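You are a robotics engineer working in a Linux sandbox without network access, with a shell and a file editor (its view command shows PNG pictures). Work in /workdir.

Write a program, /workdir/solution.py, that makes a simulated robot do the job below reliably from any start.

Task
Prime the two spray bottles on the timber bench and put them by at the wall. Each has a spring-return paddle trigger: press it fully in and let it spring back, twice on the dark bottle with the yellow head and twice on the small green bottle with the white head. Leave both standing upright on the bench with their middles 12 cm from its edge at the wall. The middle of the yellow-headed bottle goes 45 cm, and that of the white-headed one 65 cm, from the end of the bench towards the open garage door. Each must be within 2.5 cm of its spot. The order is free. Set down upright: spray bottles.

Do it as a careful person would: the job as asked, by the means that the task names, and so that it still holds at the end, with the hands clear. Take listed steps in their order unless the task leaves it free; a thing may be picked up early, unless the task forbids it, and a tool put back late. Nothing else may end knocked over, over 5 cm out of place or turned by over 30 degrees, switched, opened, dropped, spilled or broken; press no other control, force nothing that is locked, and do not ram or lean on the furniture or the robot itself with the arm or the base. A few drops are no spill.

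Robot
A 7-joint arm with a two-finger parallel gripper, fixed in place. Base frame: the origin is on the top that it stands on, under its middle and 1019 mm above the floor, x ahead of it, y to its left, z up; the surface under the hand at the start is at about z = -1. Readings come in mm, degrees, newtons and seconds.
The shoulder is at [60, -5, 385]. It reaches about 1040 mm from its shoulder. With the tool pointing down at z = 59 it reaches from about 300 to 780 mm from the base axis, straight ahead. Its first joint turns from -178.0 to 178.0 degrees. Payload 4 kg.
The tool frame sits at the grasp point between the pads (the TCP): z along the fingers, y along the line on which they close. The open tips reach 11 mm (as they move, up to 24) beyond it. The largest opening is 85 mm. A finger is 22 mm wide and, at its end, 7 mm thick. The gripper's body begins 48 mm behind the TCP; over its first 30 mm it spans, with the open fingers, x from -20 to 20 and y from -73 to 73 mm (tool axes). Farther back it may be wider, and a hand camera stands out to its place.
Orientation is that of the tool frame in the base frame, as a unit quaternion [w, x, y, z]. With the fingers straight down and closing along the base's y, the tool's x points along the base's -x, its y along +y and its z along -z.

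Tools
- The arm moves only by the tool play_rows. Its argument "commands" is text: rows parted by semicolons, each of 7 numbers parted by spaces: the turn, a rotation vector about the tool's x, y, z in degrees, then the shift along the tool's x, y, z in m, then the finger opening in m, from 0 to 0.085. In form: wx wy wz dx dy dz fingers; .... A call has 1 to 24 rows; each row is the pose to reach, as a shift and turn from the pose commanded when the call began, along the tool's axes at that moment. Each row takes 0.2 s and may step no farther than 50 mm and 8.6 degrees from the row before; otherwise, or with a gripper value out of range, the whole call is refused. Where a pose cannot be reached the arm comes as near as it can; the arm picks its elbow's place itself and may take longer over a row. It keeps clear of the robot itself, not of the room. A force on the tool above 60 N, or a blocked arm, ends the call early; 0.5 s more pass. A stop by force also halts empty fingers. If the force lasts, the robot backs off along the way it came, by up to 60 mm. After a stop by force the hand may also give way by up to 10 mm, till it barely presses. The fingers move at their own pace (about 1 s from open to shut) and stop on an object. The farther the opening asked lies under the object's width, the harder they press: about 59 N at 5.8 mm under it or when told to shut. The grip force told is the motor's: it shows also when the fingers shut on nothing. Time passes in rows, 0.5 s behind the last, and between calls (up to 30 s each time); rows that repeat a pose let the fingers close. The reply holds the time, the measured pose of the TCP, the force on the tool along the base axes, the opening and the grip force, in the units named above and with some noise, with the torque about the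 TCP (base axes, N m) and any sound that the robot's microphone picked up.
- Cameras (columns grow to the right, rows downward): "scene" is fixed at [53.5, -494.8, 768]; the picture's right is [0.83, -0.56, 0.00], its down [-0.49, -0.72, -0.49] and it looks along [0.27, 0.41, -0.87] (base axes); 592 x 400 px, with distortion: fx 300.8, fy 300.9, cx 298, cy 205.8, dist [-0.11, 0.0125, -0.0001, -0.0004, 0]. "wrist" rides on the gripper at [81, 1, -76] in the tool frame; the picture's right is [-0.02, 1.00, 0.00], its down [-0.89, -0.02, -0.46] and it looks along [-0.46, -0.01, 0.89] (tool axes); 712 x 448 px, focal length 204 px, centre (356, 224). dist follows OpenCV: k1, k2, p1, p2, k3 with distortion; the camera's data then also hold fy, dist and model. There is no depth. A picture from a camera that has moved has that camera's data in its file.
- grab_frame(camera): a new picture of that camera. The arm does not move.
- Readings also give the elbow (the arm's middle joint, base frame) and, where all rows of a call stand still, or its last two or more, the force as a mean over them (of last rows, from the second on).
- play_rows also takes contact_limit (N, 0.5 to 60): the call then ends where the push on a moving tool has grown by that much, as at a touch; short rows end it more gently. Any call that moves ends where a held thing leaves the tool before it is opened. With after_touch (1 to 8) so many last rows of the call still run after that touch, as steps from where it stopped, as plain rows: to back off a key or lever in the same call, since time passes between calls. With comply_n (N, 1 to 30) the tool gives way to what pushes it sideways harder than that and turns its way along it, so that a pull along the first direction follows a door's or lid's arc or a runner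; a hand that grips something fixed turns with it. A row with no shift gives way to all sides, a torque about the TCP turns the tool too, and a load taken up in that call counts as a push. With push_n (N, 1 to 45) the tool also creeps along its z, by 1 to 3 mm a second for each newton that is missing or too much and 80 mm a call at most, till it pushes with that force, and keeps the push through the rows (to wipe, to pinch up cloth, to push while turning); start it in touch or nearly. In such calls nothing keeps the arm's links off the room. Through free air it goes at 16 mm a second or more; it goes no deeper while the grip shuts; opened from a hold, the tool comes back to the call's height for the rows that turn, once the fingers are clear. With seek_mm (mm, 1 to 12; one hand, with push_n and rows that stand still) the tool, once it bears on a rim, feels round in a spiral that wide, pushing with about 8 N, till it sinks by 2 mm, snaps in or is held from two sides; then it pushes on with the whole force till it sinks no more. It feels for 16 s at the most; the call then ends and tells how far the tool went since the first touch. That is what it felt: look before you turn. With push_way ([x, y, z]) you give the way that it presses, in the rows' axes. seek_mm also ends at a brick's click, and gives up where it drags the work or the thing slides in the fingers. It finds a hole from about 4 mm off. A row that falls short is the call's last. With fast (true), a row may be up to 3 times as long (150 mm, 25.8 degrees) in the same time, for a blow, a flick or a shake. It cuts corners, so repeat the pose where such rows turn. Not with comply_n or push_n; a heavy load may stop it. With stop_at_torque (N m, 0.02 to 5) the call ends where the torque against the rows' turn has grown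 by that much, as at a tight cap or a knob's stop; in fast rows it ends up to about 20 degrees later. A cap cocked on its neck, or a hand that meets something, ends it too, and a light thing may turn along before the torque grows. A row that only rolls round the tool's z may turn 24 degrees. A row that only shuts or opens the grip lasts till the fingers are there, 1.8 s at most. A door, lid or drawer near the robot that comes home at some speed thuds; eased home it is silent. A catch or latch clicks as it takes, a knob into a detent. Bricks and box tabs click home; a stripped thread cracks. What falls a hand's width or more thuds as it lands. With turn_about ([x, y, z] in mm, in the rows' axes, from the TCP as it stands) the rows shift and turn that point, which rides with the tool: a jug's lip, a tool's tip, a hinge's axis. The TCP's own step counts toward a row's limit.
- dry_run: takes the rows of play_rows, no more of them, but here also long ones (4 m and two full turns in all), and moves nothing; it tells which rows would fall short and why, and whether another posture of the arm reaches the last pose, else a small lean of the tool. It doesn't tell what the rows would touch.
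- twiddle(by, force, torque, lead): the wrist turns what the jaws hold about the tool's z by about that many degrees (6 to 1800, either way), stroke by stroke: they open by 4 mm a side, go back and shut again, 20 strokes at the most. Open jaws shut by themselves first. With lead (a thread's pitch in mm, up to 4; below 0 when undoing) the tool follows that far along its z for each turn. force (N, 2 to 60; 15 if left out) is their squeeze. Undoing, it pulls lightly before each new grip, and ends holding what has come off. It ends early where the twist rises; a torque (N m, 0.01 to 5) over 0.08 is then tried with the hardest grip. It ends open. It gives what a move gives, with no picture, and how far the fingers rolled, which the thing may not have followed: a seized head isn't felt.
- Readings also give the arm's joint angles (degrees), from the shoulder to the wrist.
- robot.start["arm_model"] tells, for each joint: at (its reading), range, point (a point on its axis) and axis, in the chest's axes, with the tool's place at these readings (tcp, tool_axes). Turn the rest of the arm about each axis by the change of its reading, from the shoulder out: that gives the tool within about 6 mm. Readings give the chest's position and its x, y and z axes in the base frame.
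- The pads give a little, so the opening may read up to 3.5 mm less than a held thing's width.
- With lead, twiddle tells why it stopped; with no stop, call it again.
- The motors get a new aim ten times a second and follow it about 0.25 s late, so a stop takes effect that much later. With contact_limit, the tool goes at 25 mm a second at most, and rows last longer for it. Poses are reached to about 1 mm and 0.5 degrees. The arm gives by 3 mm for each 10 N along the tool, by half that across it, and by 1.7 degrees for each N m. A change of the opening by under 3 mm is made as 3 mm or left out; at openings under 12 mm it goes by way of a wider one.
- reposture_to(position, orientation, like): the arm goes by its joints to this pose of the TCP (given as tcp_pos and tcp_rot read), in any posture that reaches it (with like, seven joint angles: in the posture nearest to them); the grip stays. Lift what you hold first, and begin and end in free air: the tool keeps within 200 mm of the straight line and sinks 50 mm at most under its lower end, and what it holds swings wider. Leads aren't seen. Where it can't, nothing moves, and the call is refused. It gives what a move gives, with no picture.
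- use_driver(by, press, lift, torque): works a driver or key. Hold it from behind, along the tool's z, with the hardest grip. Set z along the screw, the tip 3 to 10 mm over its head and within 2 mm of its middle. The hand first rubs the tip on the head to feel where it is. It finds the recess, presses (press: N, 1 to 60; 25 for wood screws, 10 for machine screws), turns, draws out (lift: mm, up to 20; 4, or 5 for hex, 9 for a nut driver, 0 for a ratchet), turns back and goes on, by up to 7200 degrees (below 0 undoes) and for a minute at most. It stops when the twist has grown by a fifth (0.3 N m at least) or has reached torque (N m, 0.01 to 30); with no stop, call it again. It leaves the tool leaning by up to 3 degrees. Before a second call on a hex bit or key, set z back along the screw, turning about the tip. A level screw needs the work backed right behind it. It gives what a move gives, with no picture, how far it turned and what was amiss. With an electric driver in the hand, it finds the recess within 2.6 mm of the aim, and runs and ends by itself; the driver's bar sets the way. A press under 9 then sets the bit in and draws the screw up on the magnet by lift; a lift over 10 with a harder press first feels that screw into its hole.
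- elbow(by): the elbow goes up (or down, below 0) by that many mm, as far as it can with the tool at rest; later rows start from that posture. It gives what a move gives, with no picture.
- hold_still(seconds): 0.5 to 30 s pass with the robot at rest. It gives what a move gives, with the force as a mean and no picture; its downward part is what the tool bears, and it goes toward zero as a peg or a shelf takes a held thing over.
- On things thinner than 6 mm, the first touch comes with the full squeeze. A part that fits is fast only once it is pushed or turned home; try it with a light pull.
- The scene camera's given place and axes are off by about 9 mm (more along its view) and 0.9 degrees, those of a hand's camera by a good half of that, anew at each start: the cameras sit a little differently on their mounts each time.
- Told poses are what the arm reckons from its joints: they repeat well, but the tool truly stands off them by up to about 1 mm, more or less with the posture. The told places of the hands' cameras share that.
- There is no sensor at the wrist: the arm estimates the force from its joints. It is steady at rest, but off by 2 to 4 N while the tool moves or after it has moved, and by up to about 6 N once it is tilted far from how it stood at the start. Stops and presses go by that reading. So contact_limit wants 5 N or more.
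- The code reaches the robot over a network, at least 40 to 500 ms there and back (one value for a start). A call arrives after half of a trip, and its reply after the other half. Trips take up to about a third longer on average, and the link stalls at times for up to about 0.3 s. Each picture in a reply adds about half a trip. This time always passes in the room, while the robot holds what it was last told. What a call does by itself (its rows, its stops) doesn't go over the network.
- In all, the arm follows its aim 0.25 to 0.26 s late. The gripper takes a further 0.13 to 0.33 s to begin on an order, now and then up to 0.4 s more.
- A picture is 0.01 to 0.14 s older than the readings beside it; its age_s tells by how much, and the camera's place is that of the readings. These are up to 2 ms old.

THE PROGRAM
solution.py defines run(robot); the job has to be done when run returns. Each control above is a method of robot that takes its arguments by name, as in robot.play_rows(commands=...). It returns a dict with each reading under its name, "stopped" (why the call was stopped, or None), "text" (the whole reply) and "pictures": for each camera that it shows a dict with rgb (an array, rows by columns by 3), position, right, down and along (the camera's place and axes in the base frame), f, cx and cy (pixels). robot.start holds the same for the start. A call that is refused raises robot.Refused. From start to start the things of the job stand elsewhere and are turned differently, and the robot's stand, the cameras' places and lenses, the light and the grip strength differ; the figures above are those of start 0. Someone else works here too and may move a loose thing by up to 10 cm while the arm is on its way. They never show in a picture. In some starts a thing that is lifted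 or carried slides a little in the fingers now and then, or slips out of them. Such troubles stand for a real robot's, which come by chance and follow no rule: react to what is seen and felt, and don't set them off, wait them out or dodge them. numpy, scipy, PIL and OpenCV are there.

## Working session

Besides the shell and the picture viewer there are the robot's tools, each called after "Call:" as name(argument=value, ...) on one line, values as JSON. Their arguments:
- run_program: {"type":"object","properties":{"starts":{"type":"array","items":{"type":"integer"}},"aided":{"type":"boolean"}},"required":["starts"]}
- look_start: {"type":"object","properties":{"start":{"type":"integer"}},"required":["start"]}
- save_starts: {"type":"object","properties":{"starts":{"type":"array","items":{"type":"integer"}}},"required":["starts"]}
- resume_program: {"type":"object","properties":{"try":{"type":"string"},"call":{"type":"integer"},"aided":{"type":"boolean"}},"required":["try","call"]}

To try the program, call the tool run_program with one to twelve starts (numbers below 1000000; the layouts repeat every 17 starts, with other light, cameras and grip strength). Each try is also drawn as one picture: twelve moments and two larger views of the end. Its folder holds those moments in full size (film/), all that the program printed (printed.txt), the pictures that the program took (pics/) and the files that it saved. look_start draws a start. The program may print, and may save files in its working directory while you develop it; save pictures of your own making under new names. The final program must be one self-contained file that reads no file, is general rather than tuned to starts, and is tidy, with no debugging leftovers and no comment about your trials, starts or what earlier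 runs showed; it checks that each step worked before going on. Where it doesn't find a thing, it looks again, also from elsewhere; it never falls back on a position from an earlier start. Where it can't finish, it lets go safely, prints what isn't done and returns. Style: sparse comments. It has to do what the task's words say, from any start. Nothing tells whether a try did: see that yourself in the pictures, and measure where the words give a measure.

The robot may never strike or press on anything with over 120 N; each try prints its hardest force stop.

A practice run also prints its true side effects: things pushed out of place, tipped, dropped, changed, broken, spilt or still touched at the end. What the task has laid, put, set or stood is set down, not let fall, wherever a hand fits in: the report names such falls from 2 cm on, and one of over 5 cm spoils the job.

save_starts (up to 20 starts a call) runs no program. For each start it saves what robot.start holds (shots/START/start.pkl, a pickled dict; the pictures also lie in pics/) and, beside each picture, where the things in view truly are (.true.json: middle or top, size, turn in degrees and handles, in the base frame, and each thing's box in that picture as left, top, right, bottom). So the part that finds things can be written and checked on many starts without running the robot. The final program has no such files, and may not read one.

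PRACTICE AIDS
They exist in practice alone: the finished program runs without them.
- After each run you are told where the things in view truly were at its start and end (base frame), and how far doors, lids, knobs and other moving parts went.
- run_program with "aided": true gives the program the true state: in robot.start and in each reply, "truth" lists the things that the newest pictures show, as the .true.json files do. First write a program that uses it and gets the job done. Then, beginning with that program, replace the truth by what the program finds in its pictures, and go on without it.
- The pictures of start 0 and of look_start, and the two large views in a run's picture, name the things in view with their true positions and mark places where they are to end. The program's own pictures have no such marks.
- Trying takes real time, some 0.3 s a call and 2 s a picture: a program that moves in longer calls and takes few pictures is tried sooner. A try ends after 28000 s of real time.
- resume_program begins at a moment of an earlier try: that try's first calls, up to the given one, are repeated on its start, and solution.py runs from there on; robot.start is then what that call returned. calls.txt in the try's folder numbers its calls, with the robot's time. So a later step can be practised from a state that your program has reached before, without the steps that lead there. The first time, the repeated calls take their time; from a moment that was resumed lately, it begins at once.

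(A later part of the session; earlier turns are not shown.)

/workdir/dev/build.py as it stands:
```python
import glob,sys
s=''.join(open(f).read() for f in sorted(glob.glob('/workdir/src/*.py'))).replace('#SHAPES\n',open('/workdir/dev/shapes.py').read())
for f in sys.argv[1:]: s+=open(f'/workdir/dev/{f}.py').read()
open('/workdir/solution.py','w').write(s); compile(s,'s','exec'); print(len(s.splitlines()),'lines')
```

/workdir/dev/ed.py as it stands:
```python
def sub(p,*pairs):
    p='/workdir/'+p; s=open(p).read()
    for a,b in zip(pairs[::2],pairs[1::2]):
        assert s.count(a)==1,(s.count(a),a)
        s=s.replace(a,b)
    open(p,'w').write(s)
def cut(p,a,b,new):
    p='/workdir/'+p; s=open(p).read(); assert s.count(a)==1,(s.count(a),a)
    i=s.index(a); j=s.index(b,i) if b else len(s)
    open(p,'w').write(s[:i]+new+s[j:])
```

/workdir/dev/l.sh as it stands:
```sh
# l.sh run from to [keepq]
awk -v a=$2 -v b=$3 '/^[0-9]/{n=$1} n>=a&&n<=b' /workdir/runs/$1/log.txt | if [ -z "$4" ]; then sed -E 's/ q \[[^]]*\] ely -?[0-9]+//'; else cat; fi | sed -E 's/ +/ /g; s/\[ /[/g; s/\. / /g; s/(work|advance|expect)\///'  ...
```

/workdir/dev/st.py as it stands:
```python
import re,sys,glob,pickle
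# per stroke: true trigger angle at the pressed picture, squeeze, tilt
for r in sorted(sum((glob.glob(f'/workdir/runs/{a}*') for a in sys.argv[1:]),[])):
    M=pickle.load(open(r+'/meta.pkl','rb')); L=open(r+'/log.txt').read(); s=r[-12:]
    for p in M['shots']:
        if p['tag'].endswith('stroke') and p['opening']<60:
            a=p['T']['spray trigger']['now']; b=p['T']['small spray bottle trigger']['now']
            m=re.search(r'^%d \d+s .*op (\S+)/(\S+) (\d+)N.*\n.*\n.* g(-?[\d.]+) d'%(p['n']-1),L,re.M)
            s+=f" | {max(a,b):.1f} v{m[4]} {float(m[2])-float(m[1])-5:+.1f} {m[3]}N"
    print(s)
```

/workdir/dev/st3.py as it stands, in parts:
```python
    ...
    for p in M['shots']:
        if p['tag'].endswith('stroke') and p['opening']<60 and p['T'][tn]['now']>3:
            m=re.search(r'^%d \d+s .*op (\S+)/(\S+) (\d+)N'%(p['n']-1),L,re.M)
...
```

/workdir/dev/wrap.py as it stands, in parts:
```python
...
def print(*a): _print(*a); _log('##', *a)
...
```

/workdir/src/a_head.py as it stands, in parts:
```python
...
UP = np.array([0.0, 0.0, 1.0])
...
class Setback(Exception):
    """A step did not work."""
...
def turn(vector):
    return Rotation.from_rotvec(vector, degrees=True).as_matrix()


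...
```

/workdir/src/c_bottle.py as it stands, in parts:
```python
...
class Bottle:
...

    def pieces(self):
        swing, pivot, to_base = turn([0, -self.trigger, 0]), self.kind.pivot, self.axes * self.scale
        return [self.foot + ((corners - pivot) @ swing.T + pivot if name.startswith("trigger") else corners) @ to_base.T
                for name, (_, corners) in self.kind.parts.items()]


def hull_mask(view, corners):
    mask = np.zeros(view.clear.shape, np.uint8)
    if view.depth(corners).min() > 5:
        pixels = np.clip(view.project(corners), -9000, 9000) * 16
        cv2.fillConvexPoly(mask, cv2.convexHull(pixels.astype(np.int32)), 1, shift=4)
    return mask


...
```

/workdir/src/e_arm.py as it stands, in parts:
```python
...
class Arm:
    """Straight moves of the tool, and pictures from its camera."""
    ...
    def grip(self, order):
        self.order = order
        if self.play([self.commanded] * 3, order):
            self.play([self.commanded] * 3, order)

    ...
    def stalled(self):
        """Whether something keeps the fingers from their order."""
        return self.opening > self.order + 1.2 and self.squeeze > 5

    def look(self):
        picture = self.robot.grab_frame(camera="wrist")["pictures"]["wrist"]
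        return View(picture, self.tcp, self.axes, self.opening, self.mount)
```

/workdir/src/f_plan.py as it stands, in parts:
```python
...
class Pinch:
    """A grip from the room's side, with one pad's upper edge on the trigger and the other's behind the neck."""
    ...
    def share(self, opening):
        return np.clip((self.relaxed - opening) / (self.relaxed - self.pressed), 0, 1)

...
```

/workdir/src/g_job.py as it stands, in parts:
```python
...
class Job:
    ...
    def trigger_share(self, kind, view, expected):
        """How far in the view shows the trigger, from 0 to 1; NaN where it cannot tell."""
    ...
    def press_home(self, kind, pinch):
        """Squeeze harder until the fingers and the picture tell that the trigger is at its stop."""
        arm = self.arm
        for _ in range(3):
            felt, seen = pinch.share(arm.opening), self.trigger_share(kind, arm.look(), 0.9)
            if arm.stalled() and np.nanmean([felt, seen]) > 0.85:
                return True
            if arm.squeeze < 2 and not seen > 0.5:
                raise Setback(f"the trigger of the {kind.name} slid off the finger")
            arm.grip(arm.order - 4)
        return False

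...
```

```bash
cd /workdir && sed -i "s/p\['tag'\].endswith('stroke')/p['tag'].endswith(('stroke','press_home'))/" dev/st3.py dev/st.py && python3 dev/st3.py w 031; python3 dev/st3.py s 031; sh dev/l.sh 031_start110 150 188 | grep -E "stroke|back_off|press" | sed -E 's/F \[[^]]*\]//; s/s\[[^w]*//' | cut -c1-150
```

```text
031_start110  | g24.0 tilt0 dyaw+0 50N lever 45.6 dz+0 | g24.0 tilt0 dyaw+0 59N lever 44.3 dz+0 [102.0, 55.0, 269.0]
031_start115  | g24.0 tilt0 dyaw+0 22N lever 44.2 dz+0 | g24.0 tilt0 dyaw-1 19N lever 44.3 dz+0 [96.0, 52.0, 279.0]
031_start134  | g24.0 tilt1 dyaw+3 80N lever 54.2 dz+1 | g24.0 tilt0 dyaw+0 49N lever 44.6 dz+0 [99.0, 54.0, 260.0]
031_start203  | g24.0 tilt1 dyaw-1 29N lever 54.5 dz+1 | g24.0 tilt0 dyaw-2 30N lever 45.5 dz+0 [96.0, 52.0, 269.0]
031_start110  | g20.0 tilt1 dyaw+1 43N lever 44.5 dz+1 | g20.0 tilt0 dyaw+0 46N lever 43.2 dz+0 [100.0, 53.0, 216.0]
031_start115  | g20.0 tilt0 dyaw+0 22N lever 43.6 dz+0 | g20.0 tilt0 dyaw+0 19N lever 42.5 dz+0 [102.0, 54.0, 235.0]
031_start134  | g20.0 tilt0 dyaw+0 25N lever 49.9 dz+0 | g20.0 tilt0 dyaw+0 51N lever 42.5 dz+0 [103.0, 54.0, 231.0]
031_start203  | g20.0 tilt1 dyaw+2 28N lever 44.9 dz+1 | g20.0 tilt2 dyaw+3 27N lever 45.7 dz+1 [101.0, 53.0, 227.0]
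150 227s prime/back_off [620 126 186]  op 85.0/85.2 0N w[658 205 132] y-23 t1 z-3 g-0 
151 230s prime/back_off [613 107 399]  op 85.0/85.2 0N w[660 208 132] y-23 t1 z-3 g-0 
164 249s stroke [652 208 187]  op 85.0/85.2 0N w[660 208 132] y-23 t1 z-3 g-0 
165 251s prime/stroke [652 206 187]  op 72.6/73.3 0N w[659 206 132] y-22 t0 z-3 g-0 
166 252s prime/stroke [651 208 188]  op 72.6/73.3 0N w[659 206 132] y-22 t0 z-3 g-0 
167 256s prime/stroke [657 202 189]  op 40.4/46.1 50N w[658 208 132] y-23 t0 z-3 g24 
169 260s prime/stroke [650 208 188]  op 72.6/73.3 0N w[660 207 132] y-24 t0 z-3 g-0 
170 261s prime/stroke [651 208 186]  op 72.6/73.3 0N w[660 207 132] y-24 t0 z-3 g-0 
171 263s prime/stroke [651 208 187]  op 85.0/85.2 0N w[660 207 132] y-24 t0 z-3 g-0 
173 264s stroke [651 207 187]  op 85.0/85.2 0N w[660 207 132] y-24 t0 z-3 g-0 
174 266s prime/stroke [651 208 186]  op 72.6/73.3 0N w[660 207 132] y-24 t0 z-3 g-0 
175 267s prime/stroke [651 206 189]  op 72.6/73.3 0N w[660 207 132] y-24 t0 z-3 g-0 
176 270s prime/stroke [656 202 189]  op 40.4/46.1 59N w[659 210 132] y-24 t0 z-3 g24 
178 275s prime/stroke [651 207 188]  op 72.6/73.3 0N w[659 209 132] y-25 t0 z-3 g-0 
179 276s prime/stroke [650 207 186]  op 72.6/73.3 0N w[659 209 132] y-25 t0 z-3 g-0 
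180 277s prime/stroke [650 207 187]  op 85.0/85.2 0N w[659 209 132] y-25 t0 z-3 g-0 
182 279s prime/back_off [649 209 187]  op 85.0/85.2 0N w[659 209 132] y-25 t0 z-3 g-0 
183 281s prime/back_off [609 128 186]  op 85.0/85.2 0N w[659 209 132] y-25 t0 z-3 g-0 
184 283s prime/back_off [600 110 400]  op 85.0/85.2 0N w[659 209 132] y-25 t0 z-3 g-0 
## Done: the white-headed bottle had 2 of 2 strokes and stands 7 mm from its spot.
## Done: the yellow-headed bottle had 2 of 2 strokes and stands 8 mm from its spot.
```

```bash
cd /workdir && cat > dev/x5.py <<'E'
_pose = Pinch.pose
def _p(s, o):
    p, a = _pose(s, o); return p + UP * 4, a
Pinch.pose = _p
E
python3 dev/build.py wrap x5
```

```text
1191 lines
```

Call:
run_program(starts=[107,109,118,133], aided=true)

```text
start 107: the program ran to its end; ended at 428 s after 251 calls; force stops 0; side effects: none; picture: runs/032_start107/film.png
truly, at the start (base frame, mm): spray trigger middle [744.0, 60.0, 218.0], turned to -0.0 degrees (shut 0.0, open 24.0); small spray bottle trigger middle [431.0, -96.0, 164.0], turned to -0.0 degrees (shut 0.0, open 20.0); weed spray bottle middle [775.0, 51.0, 134.0], turned -16.0 degrees; timber bench top top [421.0, 25.0, -6.0], turned -6.0 degrees; small spray bottle middle [463.0, -99.0, 100.0], turned -6.0 degrees; sander switch middle [675.0, -189.0, 114.0], slid to 0.0 (shut 0.0, open 12.0); orbital sander middle [740.0, -154.0, 72.0], turned -14.0 degrees; sander pad middle [693.0, -143.0, 1.0], turned to 0.0 degrees (shut 0.0, open 360.0)
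truly, at the end (base frame, mm): spray trigger middle [650.0, 171.0, 218.0], turned to -0.0 degrees (shut 0.0, open 24.0); small spray bottle trigger middle [445.0, 180.0, 164.0], turned to -0.0 degrees (shut 0.0, open 20.0); weed spray bottle middle [681.0, 161.0, 134.0], turned -17.0 degrees; timber bench top top [421.0, 25.0, -6.0], turned -6.0 degrees; small spray bottle middle [477.0, 178.0, 100.0], turned -4.0 degrees
truly, parts that move: spray trigger turns from 0 (shut) to 24 (open) degrees: -0 at the start, -0 to 24 on the way, -0 at the end; small spray bottle trigger turns from 0 (shut) to 20 (open) degrees: -0 at the start, -0 to 20 on the way, -0 at the end; sander switch slides from 0 (shut) to 12 (open) mm: 0 at the start, 0 to 0 on the way, 0 at the end; sander pad turns from 0 (shut) to 360 (open) degrees: 0 at the start, 0 to 0 on the way, 0 at the end
Setback: the trigger of the white-headed bottle did not reach its stop.
Setback: the trigger of the white-headed bottle did not reach its stop.
Setback: the trigger of the white-headed bottle did not reach its stop.
Setback: the trigger of the white-headed bottle did not reach its stop.
Done: the white-headed bottle had 2 of 2 strokes and stands 3 mm from its spot.
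Done: the yellow-headed bottle had 2 of 2 strokes and stands 3 mm from its spot.
calls 249 pics 76 cpu 19

start 109: the program ran to its end; ended at 232 s after 135 calls; force stops 0; side effects: none; picture: runs/032_start109/film.png
truly, at the start (base frame, mm): spray trigger middle [648.0, 131.0, 211.0], turned to -0.0 degrees (shut 0.0, open 24.0); small spray bottle trigger middle [463.0, -68.0, 188.0], turned to -0.0 degrees (shut 0.0, open 20.0); weed spray bottle middle [682.0, 133.0, 130.0], turned 2.0 degrees; timber bench top top [333.0, 65.0, -5.0], turned 3.0 degrees; small spray bottle middle [494.0, -67.0, 115.0], turned 3.0 degrees
truly, at the end (base frame, mm): spray trigger middle [529.0, 235.0, 211.0], turned to -0.0 degrees (shut 0.0, open 24.0); small spray bottle trigger middle [336.0, 221.0, 188.0], turned to -0.0 degrees (shut 0.0, open 20.0); weed spray bottle middle [563.0, 235.0, 130.0], turned 1.0 degrees; timber bench top top [333.0, 65.0, -5.0], turned 3.0 degrees; small spray bottle middle [366.0, 222.0, 115.0], turned 3.0 degrees
truly, parts that move: spray trigger turns from 0 (shut) to 24 (open) degrees: -0 at the start, -0 to 24 on the way, -0 at the end; small spray bottle trigger turns from 0 (shut) to 20 (open) degrees: -0 at the start, -0 to 20 on the way, -0 at the end; sander switch slides from 0 (shut) to 12 (open) mm: 0 at the start, 0 to 0 on the way, 0 at the end; sander pad turns from 0 (shut) to 360 (open) degrees: 0 at the start, 0 to 0 on the way, 0 at the end
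Done: the white-headed bottle had 2 of 2 strokes and stands 4 mm from its spot.
Done: the yellow-headed bottle had 2 of 2 strokes and stands 1 mm from its spot.
calls 133 pics 40 cpu 12

start 118: the program ran to its end; ended at 1054 s after 654 calls; force stops 0; side effects: none; picture: runs/032_start118/film.png
truly, at the start (base frame, mm): spray trigger middle [741.0, 125.0, 213.0], turned to -0.0 degrees (shut 0.0, open 24.0); small spray bottle trigger middle [488.0, -19.0, 179.0], turned to -0.0 degrees (shut 0.0, open 20.0); weed spray bottle middle [771.0, 116.0, 132.0], turned -16.0 degrees; timber bench top top [407.0, 48.0, -3.0], turned 5.0 degrees; small spray bottle middle [519.0, -17.0, 111.0], turned 5.0 degrees; sander switch middle [696.0, -116.0, 117.0], slid to 0.0 (shut 0.0, open 12.0); orbital sander middle [753.0, -70.0, 75.0], turned -3.0 degrees; sander pad middle [705.0, -67.0, 4.0], turned to 0.0 degrees (shut 0.0, open 360.0)
truly, at the end (base frame, mm): spray trigger middle [604.0, 232.0, 213.0], turned to -0.0 degrees (shut 0.0, open 24.0); small spray bottle trigger middle [413.0, 201.0, 179.0], turned to -0.0 degrees (shut 0.0, open 20.0); weed spray bottle middle [636.0, 227.0, 132.0], turned -8.0 degrees; timber bench top top [407.0, 48.0, -3.0], turned 5.0 degrees; small spray bottle middle [443.0, 209.0, 111.0], turned 15.0 degrees; sander switch middle [696.0, -116.0, 117.0], slid to 0.0 (shut 0.0, open 12.0); orbital sander middle [753.0, -70.0, 75.0], turned -3.0 degrees
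truly, parts that move: spray trigger turns from 0 (shut) to 24 (open) degrees: -0 at the start, -0 to 24 on the way, -0 at the end; small spray bottle trigger turns from 0 (shut) to 20 (open) degrees: -0 at the start, -0 to 20 on the way, -0 at the end; sander switch slides from 0 (shut) to 12 (open) mm: 0 at the start, 0 to 0 on the way, 0 at the end; sander pad turns from 0 (shut) to 360 (open) degrees: 0 at the start, 0 to 0 on the way, 0 at the end
Setback: the trigger of the white-headed bottle did not reach its stop.
Setback: the trigger of the white-headed bottle did not reach its stop.
Setback: the trigger of the white-headed bottle did not reach its stop.
Setback: the trigger of the white-headed bottle did not reach its stop.
Setback: the trigger of the white-headed bottle did not reach its stop.
Setback: the trigger of the white-headed bottle did not reach its stop.
Setback: the trigger of the white-headed bottle did not reach its stop.
Setback: the trigger of the white-headed bottle did not reach its stop.
Setback: the trigger of the white-headed bottle did not reach its stop.
Setback: the trigger of the white-headed bottle did not reach its stop.
Setback: the trigger of the white-headed bottle did not reach its stop.
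Setback: the trigger of the white-headed bottle did not reach its stop.
Setback: the trigger of the white-headed bottle did not reach its stop.
Setback: the trigger of the white-headed bottle did not reach its stop.
Setback: the trigger of the white-headed bottle did not reach its stop.
Setback: the trigger of the white-headed bottle did not reach its stop.
Not done: the white-headed bottle had 0 of 2 strokes and stands 10 mm from its spot.
Done: the yellow-headed bottle had 2 of 2 strokes and stands 4 mm from its spot.
calls 648 pics 214 cpu 59

start 133: the program ran to its end; ended at 183 s after 134 calls; force stops 0; side effects: none; picture: runs/032_start133/film.png
truly, at the start (base frame, mm): spray trigger middle [714.0, 259.0, 208.0], turned to -0.0 degrees (shut 0.0, open 24.0); small spray bottle trigger middle [422.0, -15.0, 163.0], turned to -0.0 degrees (shut 0.0, open 20.0); weed spray bottle middle [746.0, 247.0, 128.0], turned -21.0 degrees; timber bench top top [360.0, 23.0, -7.0], turned 6.0 degrees; small spray bottle middle [453.0, -11.0, 99.0], turned 6.0 degrees; sander switch middle [654.0, -133.0, 113.0], slid to 0.0 (shut 0.0, open 12.0); orbital sander middle [710.0, -86.0, 71.0], turned -2.0 degrees; sander pad middle [661.0, -84.0, 0.0], turned to 0.0 degrees (shut 0.0, open 360.0); insulating tape middle [890.0, -133.0, 3.0], turned 46.0 degrees
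truly, at the end (base frame, mm): spray trigger middle [551.0, 213.0, 208.0], turned to -0.0 degrees (shut 0.0, open 24.0); small spray bottle trigger middle [360.0, 182.0, 163.0], turned to -0.0 degrees (shut 0.0, open 20.0); weed spray bottle middle [584.0, 209.0, 128.0], turned -7.0 degrees; timber bench top top [360.0, 23.0, -7.0], turned 6.0 degrees; small spray bottle middle [390.0, 185.0, 99.0], turned 5.0 degrees
truly, parts that move: spray trigger turns from 0 (shut) to 24 (open) degrees: -0 at the start, -0 to 24 on the way, -0 at the end; small spray bottle trigger turns from 0 (shut) to 20 (open) degrees: -0 at the start, -0 to 20 on the way, -0 at the end; sander switch slides from 0 (shut) to 12 (open) mm: 0 at the start, 0 to 0 on the way, 0 at the end; sander pad turns from 0 (shut) to 360 (open) degrees: 0 at the start, 0 to 0 on the way, 0 at the end
Done: the white-headed bottle had 2 of 2 strokes and stands 5 mm from its spot.
Done: the yellow-headed bottle had 2 of 2 strokes and stands 1 mm from its spot.
calls 132 pics 43 cpu 12
```

```bash
cd /workdir && for r in 107 118 109 133; do echo == $r; grep -B1 -A3 "pic .*press_home" runs/032_start$r/log.txt | grep -v '^--' | grep -v " pic " | sed -E 's/ q \[[^]]*\] ely -?[0-9]+//; s/F \[[^]]*\]//; s/ w\[.*//; s/ +/ /g; s/ d \[[^]]*\]//' | awk '/ fit /{c++; if(c>1) next} !/ fit /{c=0} {print}' | head -8 | cut -c1-170; done; python3 dev/st.py 031 023
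```

```text
== 107
75 134s prime/stroke [478 175 146] op 47.7/54.7 26N s[477 179 100] y-5 t1 z-6 g20
 fit s [483.9 180.6 -5.9 -4.5 0.2 1. ] 1.065 0.873 g17.0 sup 0.92 err [-0.2 1.8 -0.5 0.5 0.3 -0.2]
77 136s stroke/press_home [478 175 146] op 43.7/54.7 27N s[477 179 100] y-5 t1 z-6 g20
 fit s [484.1 180.1 -6.1 -4.5 0.1 0.9] 1.065 0.873 g17.1 sup 0.96 err [-0.2 1.5 -0.7 0.5 0.3 -0.2]
79 138s stroke/press_home [478 175 146] op 39.7/54.7 26N s[477 179 100] y-5 t1 z-6 g20
 fit s [484.2 180.4 -5.9 -4.4 0.1 0.9] 1.065 0.873 g17.1 sup 0.95 err [-0.1 1.8 -0.5 0.6 0.3 -0.2]
105 184s prime/stroke [478 174 146] op 47.7/54.7 26N s[476 179 100] y-5 t0 z-6 g20
 fit s [484.2 180. -5.9 -4.2 0.3 0.6] 1.065 0.873 g17.0 sup 0.93 err [ 0.3 1. -0.6 0.8 0.3 -0.2]
== 118
81 141s prime/stroke [436 202 164] op 44.9/53.6 77N s[435 209 111] y5 t0 z-3 g20
 fit s [440.5 210.1 -0.1 4.7 0.8 0.7] 1.030 0.933 g18.1 sup 1.00 err [-1.7 -1. 1.3 -0.3 -0.1 -0.9]
83 143s stroke/press_home [436 202 164] op 40.9/53.6 76N s[435 209 111] y5 t0 z-3 g20
 fit s [440.5 210.2 -0.1 4.6 0.8 0.7] 1.030 0.933 g18.1 sup 1.00 err [-1.7 -1. 1.3 -0.4 -0.1 -0.9]
85 145s stroke/press_home [436 202 164] op 36.9/53.6 76N s[435 209 111] y5 t0 z-3 g20
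 fit s [440.7 210.2 -0.1 4.7 0.8 0.6] 1.030 0.933 g18.1 sup 1.00 err [-1.6 -1. 1.3 -0.3 -0.1 -0.9]
111 188s prime/stroke [441 199 164] op 44.9/53.6 76N s[439 206 111] y7 t0 z-3 g20
 fit s [444.9 206.7 -0.4 6.3 0.6 0.7] 1.030 0.933 g18.0 sup 1.00 err [-1.3 -1.2 1. -0.7 -0.1 -0.9]
== 109
81 135s prime/stroke [368 218 172] op 42.8/50.3 19N s[366 224 115] y3 t0 z-5 g20
 fit s [372.7 226. -2. 2.5 0.7 0.4] 1.005 0.986 g19.7 sup 1.00 err [-0.8 0.1 1.8 -0.5 0.5 -1.4]
90 152s prime/stroke [368 217 172] op 42.8/50.3 20N s[366 223 115] y2 t0 z-5 g20
 fit s [372.6 224.7 -1.9 2.3 0.7 0.5] 1.005 0.986 g19.9 sup 1.00 err [-0.7 -0.1 2. 0.3 0.5 -1.4]
112 191s prime/stroke [565 226 193] op 41.5/48.8 18N s[366 222 115] y3 t0 z-5 g-0
 fit w [571.5 235.2 -3.8 1.2 0.1 -0.1] 1.001 0.997 g24.6 sup 1.00 err [-0.3 -0.2 0.8 -0.8 0.1 -0.3]
121 212s prime/stroke [564 227 194] op 41.5/48.5 20N s[366 222 115] y3 t0 z-5 g-0
 fit w [571.3 235.8 -3.4 1.1 -0.2 -0.3] 1.001 0.997 g24.6 sup 1.00 err [-0.2 0. 1.1 0.1 0.1 -0.3]
== 133
80 109s prime/stroke [392 184 146] op 45.2/51.7 37N s[387 188 100] y7 t2 z-7 g20
 fit s [391. 191.1 -5.1 6.4 1.1 2.3] 1.022 0.867 g17.7 sup 1.00 err [-0.2 0.6 -0.3 -0.6 0.1 -1.2]
89 123s prime/stroke [392 182 147] op 45.2/52.4 43N s[389 186 100] y6 t1 z-7 g20
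 fit s [395.5 189.1 -5.2 5.4 1. 1. ] 1.022 0.867 g17.5 sup 1.00 err [-0. 0.6 -0.5 -0.6 0.1 -1.2]
111 154s prime/stroke [583 202 190] op 41.5/48.3 42N s[390 185 99] y5 t0 z-7 g-0
 fit w [592.2 207.2 -6.8 -7.3 -1. -0.6] 1.001 0.995 g24.9 sup 1.00 err [-0.6 -0.2 -0.6 -1.3 0.1 0.2]
120 167s prime/stroke [583 203 190] op 41.5/48.3 44N s[390 185 99] y5 t0 z-7 g-0
 fit w [592.4 208. -6.6 -7.7 -0.7 -0.5] 1.001 0.995 g24.9 sup 1.00 err [-0.2 -0.1 -0.4 -1.7 0.1 0.2]
023_start115 | 20.0 v18.5 -0.2 21N | 20.0 v18.8 -0.6 20N | 24.0 v27.3 +0.5 23N | 24.0 v27.3 +1.3 15N
023_start122 | 20.0 v19.4 +0.6 67N | 20.0 v19.4 +0.6 46N | 24.0 v26.5 -0.2 44N | 24.0 v26.3 -0.2 51N
023_start132 | 20.0 v18.7 -0.1 38N | 20.0 v18.6 +0.3 40N | 24.0 v27.4 +0.7 44N | 24.0 v27.0 +0.7 44N
023_start133 | 20.0 v17.4 +0.6 28N | 20.0 v17.4 +0.6 30N | 24.0 v24.8 +0.7 31N | 24.0 v24.8 +0.7 30N
023_start134 | 20.0 v18.2 +1.0 76N | 20.0 v18.1 +1.0 76N | 24.0 v24.6 +0.6 62N | 24.0 v24.6 +0.9 62N
023_start149 | 20.0 v18.2 +0.0 32N | 20.0 v18.2 +0.4 32N | 24.0 v26.9 +0.8 42N | 24.0 v27.0 +0.8 45N
031_start110 | -0.0 v5.8 -5.6 0N | 20.0 v17.9 -0.5 43N | 20.0 v17.8 -0.2 46N | -0.0 v7.0 -1.0 45N | -0.0 v6.3 +2.1 79N | -0.0 v7.2 +6.1 78N | 24.0 v25.0 +0.7 50N | 24.0 v25.0 +0.7 59N
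031_start115 | -0.0 v18.0 -4.5 0N | 20.0 v18.8 -0.1 22N | 20.0 v18.8 -0.1 19N | -0.0 v7.5 -2.8 16N | -0.0 v6.2 +1.2 25N | -0.0 v8.4 +4.8 24N | 24.0 v27.1 +0.4 22N | 24.0 v27.1 +0.4 19N
031_start134 | 20.0 v18.3 -3.1 25N | 20.0 v18.3 +0.5 51N | 24.0 v24.4 +2.4 80N | 24.0 v24.7 +0.4 49N
031_start203 | -0.0 v18.0 -6.5 0N | -0.0 v18.0 -5.2 0N | -0.0 v22.4 -5.1 1N | 20.0 v18.9 -0.5 28N | 20.0 v18.9 -0.8 27N | 24.0 v26.6 -0.2 29N | 24.0 v26.4 -0.2 30N
```

```bash
cd /workdir && python3 - <<'E'
exec(open('dev/ed.py').read())
cut('src/c_bottle.py','    def pieces(self):','def hull_mask','''    def pieces(self):
        swing, pivot, axes = turn([0, -self.trigger, 0]), self.kind.pivot * self.scale, self.axes
        sized = [(name, corners * self.scale) for name, (_, corners) in self.kind.parts.items()]
        return [self.foot + ((corners - pivot) @ swing.T + pivot if name.startswith("trigger") else corners) @ axes.T
                for name, corners in sized]


''')
sub('src/g_job.py','''            felt, seen = pinch.share(arm.opening), self.trigger_share(kind, arm.look(), 0.9)
            if arm.stalled() and np.nanmean([felt, seen]) > 0.85:
                return True
            if arm.squeeze < 2 and not seen > 0.5:
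                raise Setback(f"the trigger of the {kind.name} slid off the finger")
''','''            if arm.squeeze < 2:
                raise Setback(f"the trigger of the {kind.name} slid off the finger")
            felt, seen = pinch.share(arm.opening), self.trigger_share(kind, arm.look(), 0.9)
            if arm.stalled() and (felt if np.isnan(seen) else (felt + 2 * seen) / 3) > 0.86:
                return True
''')
E
python3 dev/build.py wrap x5
```

```text
1192 lines
```

Call:
run_program(starts=[107,118], aided=true)

```text
start 107: the program ran to its end; ended at 221 s after 128 calls; force stops 0; side effects: none; picture: runs/033_start107/film.png
truly, at the start (base frame, mm): spray trigger middle [744.0, 60.0, 218.0], turned to -0.0 degrees (shut 0.0, open 24.0); small spray bottle trigger middle [431.0, -96.0, 164.0], turned to -0.0 degrees (shut 0.0, open 20.0); weed spray bottle middle [775.0, 51.0, 134.0], turned -16.0 degrees; timber bench top top [421.0, 25.0, -6.0], turned -6.0 degrees; small spray bottle middle [463.0, -99.0, 100.0], turned -6.0 degrees; sander switch middle [675.0, -189.0, 114.0], slid to 0.0 (shut 0.0, open 12.0); orbital sander middle [740.0, -154.0, 72.0], turned -14.0 degrees; sander pad middle [693.0, -143.0, 1.0], turned to 0.0 degrees (shut 0.0, open 360.0)
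truly, at the end (base frame, mm): spray trigger middle [655.0, 168.0, 218.0], turned to -0.0 degrees (shut 0.0, open 24.0); small spray bottle trigger middle [445.0, 181.0, 164.0], turned to -0.0 degrees (shut 0.0, open 20.0); weed spray bottle middle [687.0, 158.0, 134.0], turned -17.0 degrees; timber bench top top [421.0, 25.0, -6.0], turned -6.0 degrees; small spray bottle middle [477.0, 178.0, 100.0], turned -4.0 degrees
truly, parts that move: spray trigger turns from 0 (shut) to 24 (open) degrees: -0 at the start, -0 to 24 on the way, -0 at the end; small spray bottle trigger turns from 0 (shut) to 20 (open) degrees: -0 at the start, -0 to 20 on the way, -0 at the end; sander switch slides from 0 (shut) to 12 (open) mm: 0 at the start, 0 to 0 on the way, 0 at the end; sander pad turns from 0 (shut) to 360 (open) degrees: 0 at the start, 0 to 0 on the way, 0 at the end
Done: the white-headed bottle had 2 of 2 strokes and stands 3 mm from its spot.
Done: the yellow-headed bottle had 2 of 2 strokes and stands 9 mm from its spot.
calls 126 pics 35 cpu 10

start 118: the program ran to its end; ended at 220 s after 135 calls; force stops 0; side effects: none; picture: runs/033_start118/film.png
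truly, at the start (base frame, mm): spray trigger middle [741.0, 125.0, 213.0], turned to -0.0 degrees (shut 0.0, open 24.0); small spray bottle trigger middle [488.0, -19.0, 179.0], turned to -0.0 degrees (shut 0.0, open 20.0); weed spray bottle middle [771.0, 116.0, 132.0], turned -16.0 degrees; timber bench top top [407.0, 48.0, -3.0], turned 5.0 degrees; small spray bottle middle [519.0, -17.0, 111.0], turned 5.0 degrees; sander switch middle [696.0, -116.0, 117.0], slid to 0.0 (shut 0.0, open 12.0); orbital sander middle [753.0, -70.0, 75.0], turned -3.0 degrees; sander pad middle [705.0, -67.0, 4.0], turned to 0.0 degrees (shut 0.0, open 360.0)
truly, at the end (base frame, mm): spray trigger middle [602.0, 234.0, 213.0], turned to -0.0 degrees (shut 0.0, open 24.0); small spray bottle trigger middle [408.0, 200.0, 179.0], turned to -0.0 degrees (shut 0.0, open 20.0); weed spray bottle middle [634.0, 229.0, 132.0], turned -9.0 degrees; timber bench top top [407.0, 48.0, -3.0], turned 5.0 degrees; small spray bottle middle [439.0, 205.0, 111.0], turned 8.0 degrees; sander switch middle [696.0, -116.0, 117.0], slid to 0.0 (shut 0.0, open 12.0)
truly, parts that move: spray trigger turns from 0 (shut) to 24 (open) degrees: -0 at the start, -0 to 24 on the way, -0 at the end; small spray bottle trigger turns from 0 (shut) to 20 (open) degrees: -0 at the start, -0 to 20 on the way, -0 at the end; sander switch slides from 0 (shut) to 12 (open) mm: 0 at the start, 0 to 0 on the way, 0 at the end; sander pad turns from 0 (shut) to 360 (open) degrees: 0 at the start, 0 to 0 on the way, 0 at the end
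Done: the white-headed bottle had 2 of 2 strokes and stands 7 mm from its spot.
Done: the yellow-headed bottle had 2 of 2 strokes and stands 4 mm from its spot.
calls 133 pics 43 cpu 11
```

```bash
cd /workdir && python3 dev/st.py 033; python3 dev/build.py wrap
```

```text
033_start107 | 20.0 v20.4 +1.8 26N | 20.0 v20.5 +1.8 26N | 24.0 v24.5 +1.5 26N | 24.0 v24.6 +0.5 20N
033_start118 | 20.0 v19.9 +3.4 77N | 20.0 v19.7 +3.4 77N | 24.0 v24.5 +2.4 76N | 24.0 v24.7 +2.4 76N
1188 lines
```

Call:
run_program(starts=[203,200,207,201], aided=true)

```text
start 203: the program ran to its end; ended at 222 s after 144 calls; force stops 0; side effects: none; picture: runs/034_start203/film.png
truly, at the start (base frame, mm): spray trigger middle [741.0, 125.0, 213.0], turned to -0.0 degrees (shut 0.0, open 24.0); small spray bottle trigger middle [488.0, -19.0, 179.0], turned to -0.0 degrees (shut 0.0, open 20.0); weed spray bottle middle [771.0, 116.0, 132.0], turned -16.0 degrees; timber bench top top [407.0, 48.0, -3.0], turned 5.0 degrees; small spray bottle middle [519.0, -17.0, 111.0], turned 5.0 degrees; sander switch middle [696.0, -116.0, 117.0], slid to 0.0 (shut 0.0, open 12.0); orbital sander middle [753.0, -70.0, 75.0], turned -3.0 degrees; sander pad middle [705.0, -67.0, 4.0], turned to 0.0 degrees (shut 0.0, open 360.0)
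truly, at the end (base frame, mm): spray trigger middle [605.0, 229.0, 213.0], turned to -0.0 degrees (shut 0.0, open 24.0); small spray bottle trigger middle [411.0, 207.0, 179.0], turned to -0.0 degrees (shut 0.0, open 20.0); weed spray bottle middle [636.0, 224.0, 132.0], turned -10.0 degrees; timber bench top top [407.0, 48.0, -3.0], turned 5.0 degrees; small spray bottle middle [442.0, 211.0, 111.0], turned 8.0 degrees
truly, parts that move: spray trigger turns from 0 (shut) to 24 (open) degrees: -0 at the start, -0 to 24 on the way, -0 at the end; small spray bottle trigger turns from 0 (shut) to 20 (open) degrees: -0 at the start, -0 to 20 on the way, -0 at the end; sander switch slides from 0 (shut) to 12 (open) mm: 0 at the start, 0 to 0 on the way, 0 at the end; sander pad turns from 0 (shut) to 360 (open) degrees: 0 at the start, 0 to 0 on the way, 0 at the end
Done: the white-headed bottle had 2 of 2 strokes and stands 3 mm from its spot.
Done: the yellow-headed bottle had 2 of 2 strokes and stands 5 mm from its spot.
calls 142 pics 51 cpu 14

start 200: the program ran to its end; ended at 244 s after 129 calls; force stops 0; side effects: none; picture: runs/034_start200/film.png
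truly, at the start (base frame, mm): spray trigger middle [743.0, 285.0, 217.0], turned to -0.0 degrees (shut 0.0, open 24.0); small spray bottle trigger middle [365.0, 149.0, 181.0], turned to -0.0 degrees (shut 0.0, open 20.0); weed spray bottle middle [774.0, 284.0, 133.0], turned -3.0 degrees; timber bench top top [375.0, 60.0, -7.0], turned 0.0 degrees; small spray bottle middle [396.0, 149.0, 111.0], turned 0.0 degrees; sander switch middle [649.0, -128.0, 113.0], slid to 0.0 (shut 0.0, open 12.0); orbital sander middle [710.0, -87.0, 71.0], turned -8.0 degrees; sander pad middle [662.0, -80.0, 0.0], turned to 0.0 degrees (shut 0.0, open 360.0)
truly, at the end (base frame, mm): spray trigger middle [590.0, 223.0, 217.0], turned to -0.0 degrees (shut 0.0, open 24.0); small spray bottle trigger middle [391.0, 219.0, 181.0], turned to -0.0 degrees (shut 0.0, open 20.0); weed spray bottle middle [621.0, 220.0, 133.0], turned -5.0 degrees; timber bench top top [375.0, 60.0, -7.0], turned 0.0 degrees; small spray bottle middle [422.0, 219.0, 111.0], turned 1.0 degrees
truly, parts that move: spray trigger turns from 0 (shut) to 24 (open) degrees: -0 at the start, -0 to 23.6 on the way, -0 at the end; small spray bottle trigger turns from 0 (shut) to 20 (open) degrees: -0 at the start, -0 to 20 on the way, -0 at the end; sander switch slides from 0 (shut) to 12 (open) mm: 0 at the start, 0 to 0 on the way, 0 at the end; sander pad turns from 0 (shut) to 360 (open) degrees: 0 at the start, 0 to 0 on the way, 0 at the end
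Done: the white-headed bottle had 2 of 2 strokes and stands 2 mm from its spot.
Done: the yellow-headed bottle had 2 of 2 strokes and stands 1 mm from its spot.
calls 127 pics 38 cpu 11

start 207: the program ran to its end; ended at 278 s after 184 calls; force stops 0; side effects: none; picture: runs/034_start207/film.png
truly, at the start (base frame, mm): spray trigger middle [764.0, 197.0, 215.0], turned to -0.0 degrees (shut 0.0, open 24.0); small spray bottle trigger middle [545.0, 73.0, 176.0], turned to -0.0 degrees (shut 0.0, open 20.0); weed spray bottle middle [796.0, 190.0, 131.0], turned -13.0 degrees; timber bench top top [404.0, 80.0, -9.0], turned 7.0 degrees; small spray bottle middle [576.0, 76.0, 107.0], turned 7.0 degrees; sander switch middle [698.0, -74.0, 111.0], slid to 0.0 (shut 0.0, open 12.0); orbital sander middle [753.0, -27.0, 69.0], turned -1.0 degrees; sander pad middle [705.0, -26.0, -2.0], turned to 0.0 degrees (shut 0.0, open 360.0)
truly, at the end (base frame, mm): spray trigger middle [601.0, 269.0, 215.0], turned to -0.0 degrees (shut 0.0, open 24.0); small spray bottle trigger middle [395.0, 238.0, 176.0], turned to -0.0 degrees (shut 0.0, open 20.0); weed spray bottle middle [634.0, 265.0, 131.0], turned -7.0 degrees; timber bench top top [404.0, 80.0, -9.0], turned 7.0 degrees; small spray bottle middle [425.0, 242.0, 107.0], turned 7.0 degrees
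truly, parts that move: spray trigger turns from 0 (shut) to 24 (open) degrees: -0 at the start, -0 to 23.2 on the way, -0 at the end; small spray bottle trigger turns from 0 (shut) to 20 (open) degrees: -0 at the start, -0 to 19.8 on the way, -0 at the end; sander switch slides from 0 (shut) to 12 (open) mm: 0 at the start, 0 to 0 on the way, 0 at the end; sander pad turns from 0 (shut) to 360 (open) degrees: 0 at the start, 0 to 0 on the way, 0 at the end
Setback: the white-headed bottle slipped.
Setback: the white-headed bottle slipped.
Setback: the yellow-headed bottle slipped.
Done: the white-headed bottle had 2 of 2 strokes and stands 4 mm from its spot.
Done: the yellow-headed bottle had 2 of 2 strokes and stands 7 mm from its spot.
calls 179 pics 52 cpu 14

start 201: the program ran to its end; ended at 181 s after 126 calls; force stops 0; side effects: none; picture: runs/034_start201/film.png
truly, at the start (base frame, mm): spray trigger middle [714.0, 259.0, 208.0], turned to -0.0 degrees (shut 0.0, open 24.0); small spray bottle trigger middle [422.0, -15.0, 163.0], turned to -0.0 degrees (shut 0.0, open 20.0); weed spray bottle middle [746.0, 247.0, 128.0], turned -21.0 degrees; timber bench top top [360.0, 23.0, -7.0], turned 6.0 degrees; small spray bottle middle [453.0, -11.0, 99.0], turned 6.0 degrees; sander switch middle [654.0, -133.0, 113.0], slid to 0.0 (shut 0.0, open 12.0); orbital sander middle [710.0, -86.0, 71.0], turned -2.0 degrees; sander pad middle [661.0, -84.0, 0.0], turned to 0.0 degrees (shut 0.0, open 360.0); insulating tape middle [890.0, -133.0, 3.0], turned 46.0 degrees
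truly, at the end (base frame, mm): spray trigger middle [549.0, 217.0, 208.0], turned to -0.0 degrees (shut 0.0, open 24.0); small spray bottle trigger middle [351.0, 180.0, 163.0], turned to -0.0 degrees (shut 0.0, open 20.0); weed spray bottle middle [583.0, 212.0, 128.0], turned -7.0 degrees; timber bench top top [360.0, 23.0, -7.0], turned 6.0 degrees; small spray bottle middle [382.0, 184.0, 99.0], turned 6.0 degrees
truly, parts that move: spray trigger turns from 0 (shut) to 24 (open) degrees: -0 at the start, -0 to 24 on the way, -0 at the end; small spray bottle trigger turns from 0 (shut) to 20 (open) degrees: -0 at the start, -0 to 20 on the way, -0 at the end; sander switch slides from 0 (shut) to 12 (open) mm: 0 at the start, 0 to 0 on the way, 0 at the end; sander pad turns from 0 (shut) to 360 (open) degrees: 0 at the start, 0 to 0 on the way, 0 at the end
Done: the white-headed bottle had 2 of 2 strokes and stands 4 mm from its spot.
Done: the yellow-headed bottle had 2 of 2 strokes and stands 4 mm from its spot.
calls 124 pics 35 cpu 11
```

```bash
cd /workdir && python3 dev/st.py 034; python3 dev/st3.py s 034; python3 dev/st3.py w 034
```

```text
034_start200 | 20.0 v20.3 +0.2 29N | 20.0 v20.2 +0.2 28N | 23.6 v24.2 +0.6 33N | 23.3 v24.0 +0.6 32N
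034_start201 | 20.0 v20.4 -0.1 46N | 20.0 v20.3 -0.1 45N | 24.0 v24.8 +0.0 45N | 24.0 v24.7 +0.3 42N
034_start203 | 20.0 v20.6 -1.0 22N | 20.0 v20.6 -1.3 21N | 24.0 v25.0 -0.9 29N | 24.0 v25.1 -0.9 28N
034_start207 | 19.6 v19.8 +0.7 28N | 19.8 v20.1 +0.7 28N | 23.2 v24.0 +0.9 31N | 22.8 v23.7 +1.3 32N
034_start200  | g20.0 tilt0 dyaw+0 29N lever 43.0 dz+0 | g20.0 tilt0 dyaw+0 28N lever 42.8 dz+0 [102.0, 54.0, 235.0]
034_start201  | g20.0 tilt0 dyaw+0 46N lever 43.3 dz+0 | g20.0 tilt0 dyaw-1 45N lever 43.6 dz+1 [100.0, 52.0, 212.0]
034_start203  | g20.0 tilt1 dyaw+1 22N lever 45.5 dz+0 | g20.0 tilt2 dyaw+3 21N lever 46.1 dz+1 [101.0, 53.0, 227.0]
034_start207  | g19.6 tilt0 dyaw+0 28N lever 42.1 dz+0 | g19.8 tilt0 dyaw+0 28N lever 42.4 dz+0 [99.0, 52.0, 231.0]
034_start200  | g23.6 tilt0 dyaw-1 33N lever 43.8 dz+0 | g23.3 tilt0 dyaw+0 32N lever 45.4 dz+0 [96.0, 52.0, 279.0]
034_start201  | g24.0 tilt1 dyaw+1 45N lever 43.3 dz+0 | g24.0 tilt1 dyaw+1 42N lever 44.0 dz+0 [103.0, 56.0, 268.0]
034_start203  | g24.0 tilt0 dyaw-1 29N lever 46.8 dz+0 | g24.0 tilt0 dyaw-2 28N lever 45.8 dz+0 [96.0, 52.0, 269.0]
034_start207  | g23.2 tilt0 dyaw-1 31N lever 44.1 dz+0 | g22.8 tilt0 dyaw-1 32N lever 43.5 dz+0 [100.0, 54.0, 279.0]
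```

```bash
cd /workdir && grep -B1 "pic .*press_home" runs/034_start207/log.txt | cut -c1-40,95-150; grep -E "^(1[2-7][0-9]) " runs/034_start207/calls.txt | awk '{printf "%s:%s:%s ", $1,$2,substr($4,1,1)}'; cat > dev/x6.py <<'E'
def _run(robot):
    arm=Arm(robot); arm.look(); o=arm.opening
    def show(): print(f"order {arm.order:.1f} op {arm.opening} {arm.squeeze}N", [(k[:5],_T[k]['now']) for k in _T if k.endswith('trigger')], [(k[:5],_T[k]['tilt']) for k in _T if k.endswith('bottle')],[l for l in robot.last['text'].split('\n') if l.startswith(('heard','stopped'))])
    show()
    for d in (-9.5,-13,-3,0,3,6,9,12,6,0,-9.5):
        arm.grip(o+d); arm.look(); show()
E
python3 dev/build.py wrap x6
```

```text
127 197s prime/stroke [430 237 155] q [  op 43.3/49.0 28N  s[427 243 107] y6 t0 z-9 g20 w[628 26
128 pic 37 stroke/press_home  s[427 243 
--
136 212s prime/stroke [431 237 155] q [  op 43.3/49.0 28N  s[427 243 107] y7 t0 z-9 g20 w[628 26
137 pic 39 stroke/press_home  s[427 243 
--
158 245s prime/stroke [630 257 192] q [ p 38.9/44.8 31N  s[425 242 107] y7 t0 z-9 g-0 w[630 267 
159 pic 46 stroke/press_home  s[425 242 
--
167 261s prime/stroke [631 257 193] q [ p 38.9/45.2 32N  s[425 242 107] y7 t0 z-9 g-0 w[631 266 
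168 pic 48 stroke/press_home  s[425 242 
120:180.2:g 121:182.2:p 122:182.4:g 123:185.6:p 124:185.8:g 125:187.3:p 126:187.5:g 127:189.5:p 128:189.6:g 129:190.9:p 130:192.6:p 131:194.2:p 132:196.7:p 133:196.8:g 134:201.0:p 135:202.8:p 136:204.5:p 137:204.6:g 138:206.1:p 139:207.7:p 140:209.4:p 141:212.1:p 142:212.4:g 143:216.6:p 144:218.3:p 145:220.0:p 146:220.1:g 147:221.6:p 148:223.8:p 149:227.0:p 150:228.1:p 151:228.3:g 152:230.9:p 153:231.0:g 154:233.8:p 155:234.0:g 156:236.2:p 157:236.3:g 158:238.2:p 159:238.3:g 160:239.4:p 161:241.1:p 162:242.3:p 163:245.3:p 164:245.4:g 165:250.5:p 166:251.6:p 167:253.3:p 168:253.4:g 169:254.6:p 170:256.3:p 171:257.6:p 172:260.6:p 173:260.8:g 174:265.6:p 175:266.7:p 176:268.3:p 177:268.5:g 178:269.7:p 179:272.0:p 1194 lines
```

```bash
cd /workdir && sed -i 's/(-9.5,-13,-3,0,3,6,9,12,6,0,-9.5)/(-9.5,-13,-3,1,5,9,5,1,-3,-9.5)/' dev/x6.py && python3 dev/build.py wrap x6
```

```text
1194 lines
```

Call:
resume_program(try="034_start207", call=172, aided=true)

```text
start 207: the program crashed; ended at 283 s after 21 calls; force stops 0; side effects: weed spray is still touched; weed spray trigger is still touched; picture: runs/035_start207/film.png
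truly, at the start (base frame, mm): spray trigger middle [764.0, 197.0, 215.0], turned to -0.0 degrees (shut 0.0, open 24.0); small spray bottle trigger middle [545.0, 73.0, 176.0], turned to -0.0 degrees (shut 0.0, open 20.0); weed spray bottle middle [796.0, 190.0, 131.0], turned -13.0 degrees; timber bench top top [404.0, 80.0, -9.0], turned 7.0 degrees; small spray bottle middle [576.0, 76.0, 107.0], turned 7.0 degrees; sander switch middle [698.0, -74.0, 111.0], slid to 0.0 (shut 0.0, open 12.0); orbital sander middle [753.0, -27.0, 69.0], turned -1.0 degrees; sander pad middle [705.0, -26.0, -2.0], turned to 0.0 degrees (shut 0.0, open 360.0)
truly, at the end (base frame, mm): spray trigger middle [610.0, 270.0, 215.0], turned to 24.0 degrees (shut 0.0, open 24.0); small spray bottle trigger middle [395.0, 238.0, 176.0], turned to -0.0 degrees (shut 0.0, open 20.0); weed spray bottle middle [630.0, 267.0, 131.0], turned -8.0 degrees; timber bench top top [404.0, 80.0, -9.0], turned 7.0 degrees; small spray bottle middle [425.0, 242.0, 107.0], turned 7.0 degrees; orbital sander middle [753.0, -27.0, 69.0], turned -1.0 degrees; sander switch middle [698.0, -74.0, 111.0], slid to 0.0 (shut 0.0, open 12.0); sander pad middle [705.0, -26.0, -2.0], turned to 0.0 degrees (shut 0.0, open 360.0); spring clamp middle [981.0, 233.0, 3.0], turned 174.0 degrees; spring clamp middle [978.0, 358.0, 3.0], turned 14.0 degrees; spring clamp middle [1011.0, 178.0, 3.0], turned -3.0 degrees
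truly, parts that move: spray trigger turns from 0 (shut) to 24 (open) degrees: -0 at the start, -0 to 24 on the way, 24 at the end; small spray bottle trigger turns from 0 (shut) to 20 (open) degrees: -0 at the start, -0 to 19.8 on the way, -0 at the end; sander switch slides from 0 (shut) to 12 (open) mm: 0 at the start, 0 to 0 on the way, 0 at the end; sander pad turns from 0 (shut) to 360 (open) degrees: 0 at the start, 0 to 0 on the way, 0 at the end
order 85.0 op 45.2 31.4N [('spray', 22.8), ('small', -0.0)] [('weed ', 0), ('small', 0)] ['heard: click']
order 35.7 op 44.1 43.1N [('spray', 24.0), ('small', -0.0)] [('weed ', 0), ('small', 0)] []
order 32.2 op 44.1 43.1N [('spray', 24.0), ('small', -0.0)] [('weed ', 0), ('small', 0)] []
order 42.2 op 47.5 29.4N [('spray', 20.6), ('small', -0.0)] [('weed ', 0), ('small', 0)] []
order 46.2 op 51.7 25.1N [('spray', 16.4), ('small', -0.0)] [('weed ', 0), ('small', 0)] ['heard: click']
order 50.2 op 54.3 22.6N [('spray', 13.4), ('small', -0.0)] [('weed ', 0), ('small', 0)] []
order 54.2 op 58.5 18.0N [('spray', 9.3), ('small', -0.0)] [('weed ', 1), ('small', 0)] []
order 50.2 op 53.2 23.4N [('spray', 15.0), ('small', -0.0)] [('weed ', 2), ('small', 0)] ['heard: click']
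order 46.2 op 51.7 24.2N [('spray', 16.6), ('small', -0.0)] [('weed ', 1), ('small', 0)] []
order 42.2 op 47.1 28.1N [('spray', 20.9), ('small', -0.0)] [('weed ', 1), ('small', 0)] []
order 35.7 op 44.5 48.0N [('spray', 24.0), ('small', -0.0)] [('weed ', 1), ('small', 0)] []
Traceback (most recent call last):
  File "solution.py", line 1184, in run
    j = _J[0]
        ~~^^^
IndexError: list index out of range
```

```bash
cd /workdir && python3 - <<'E'
exec(open('dev/ed.py').read())
sub('src/g_job.py','''        for _ in range(3):
            if arm.squeeze < 2:''','''        for enough in (1.0, 0.93, 0.86):  # at the full squeeze, a small shortfall is measuring error
            if arm.squeeze < 2:''','/ 3) > 0.86:','/ 3) > enough:')
E
python3 dev/build.py wrap
```

```text
1188 lines
```

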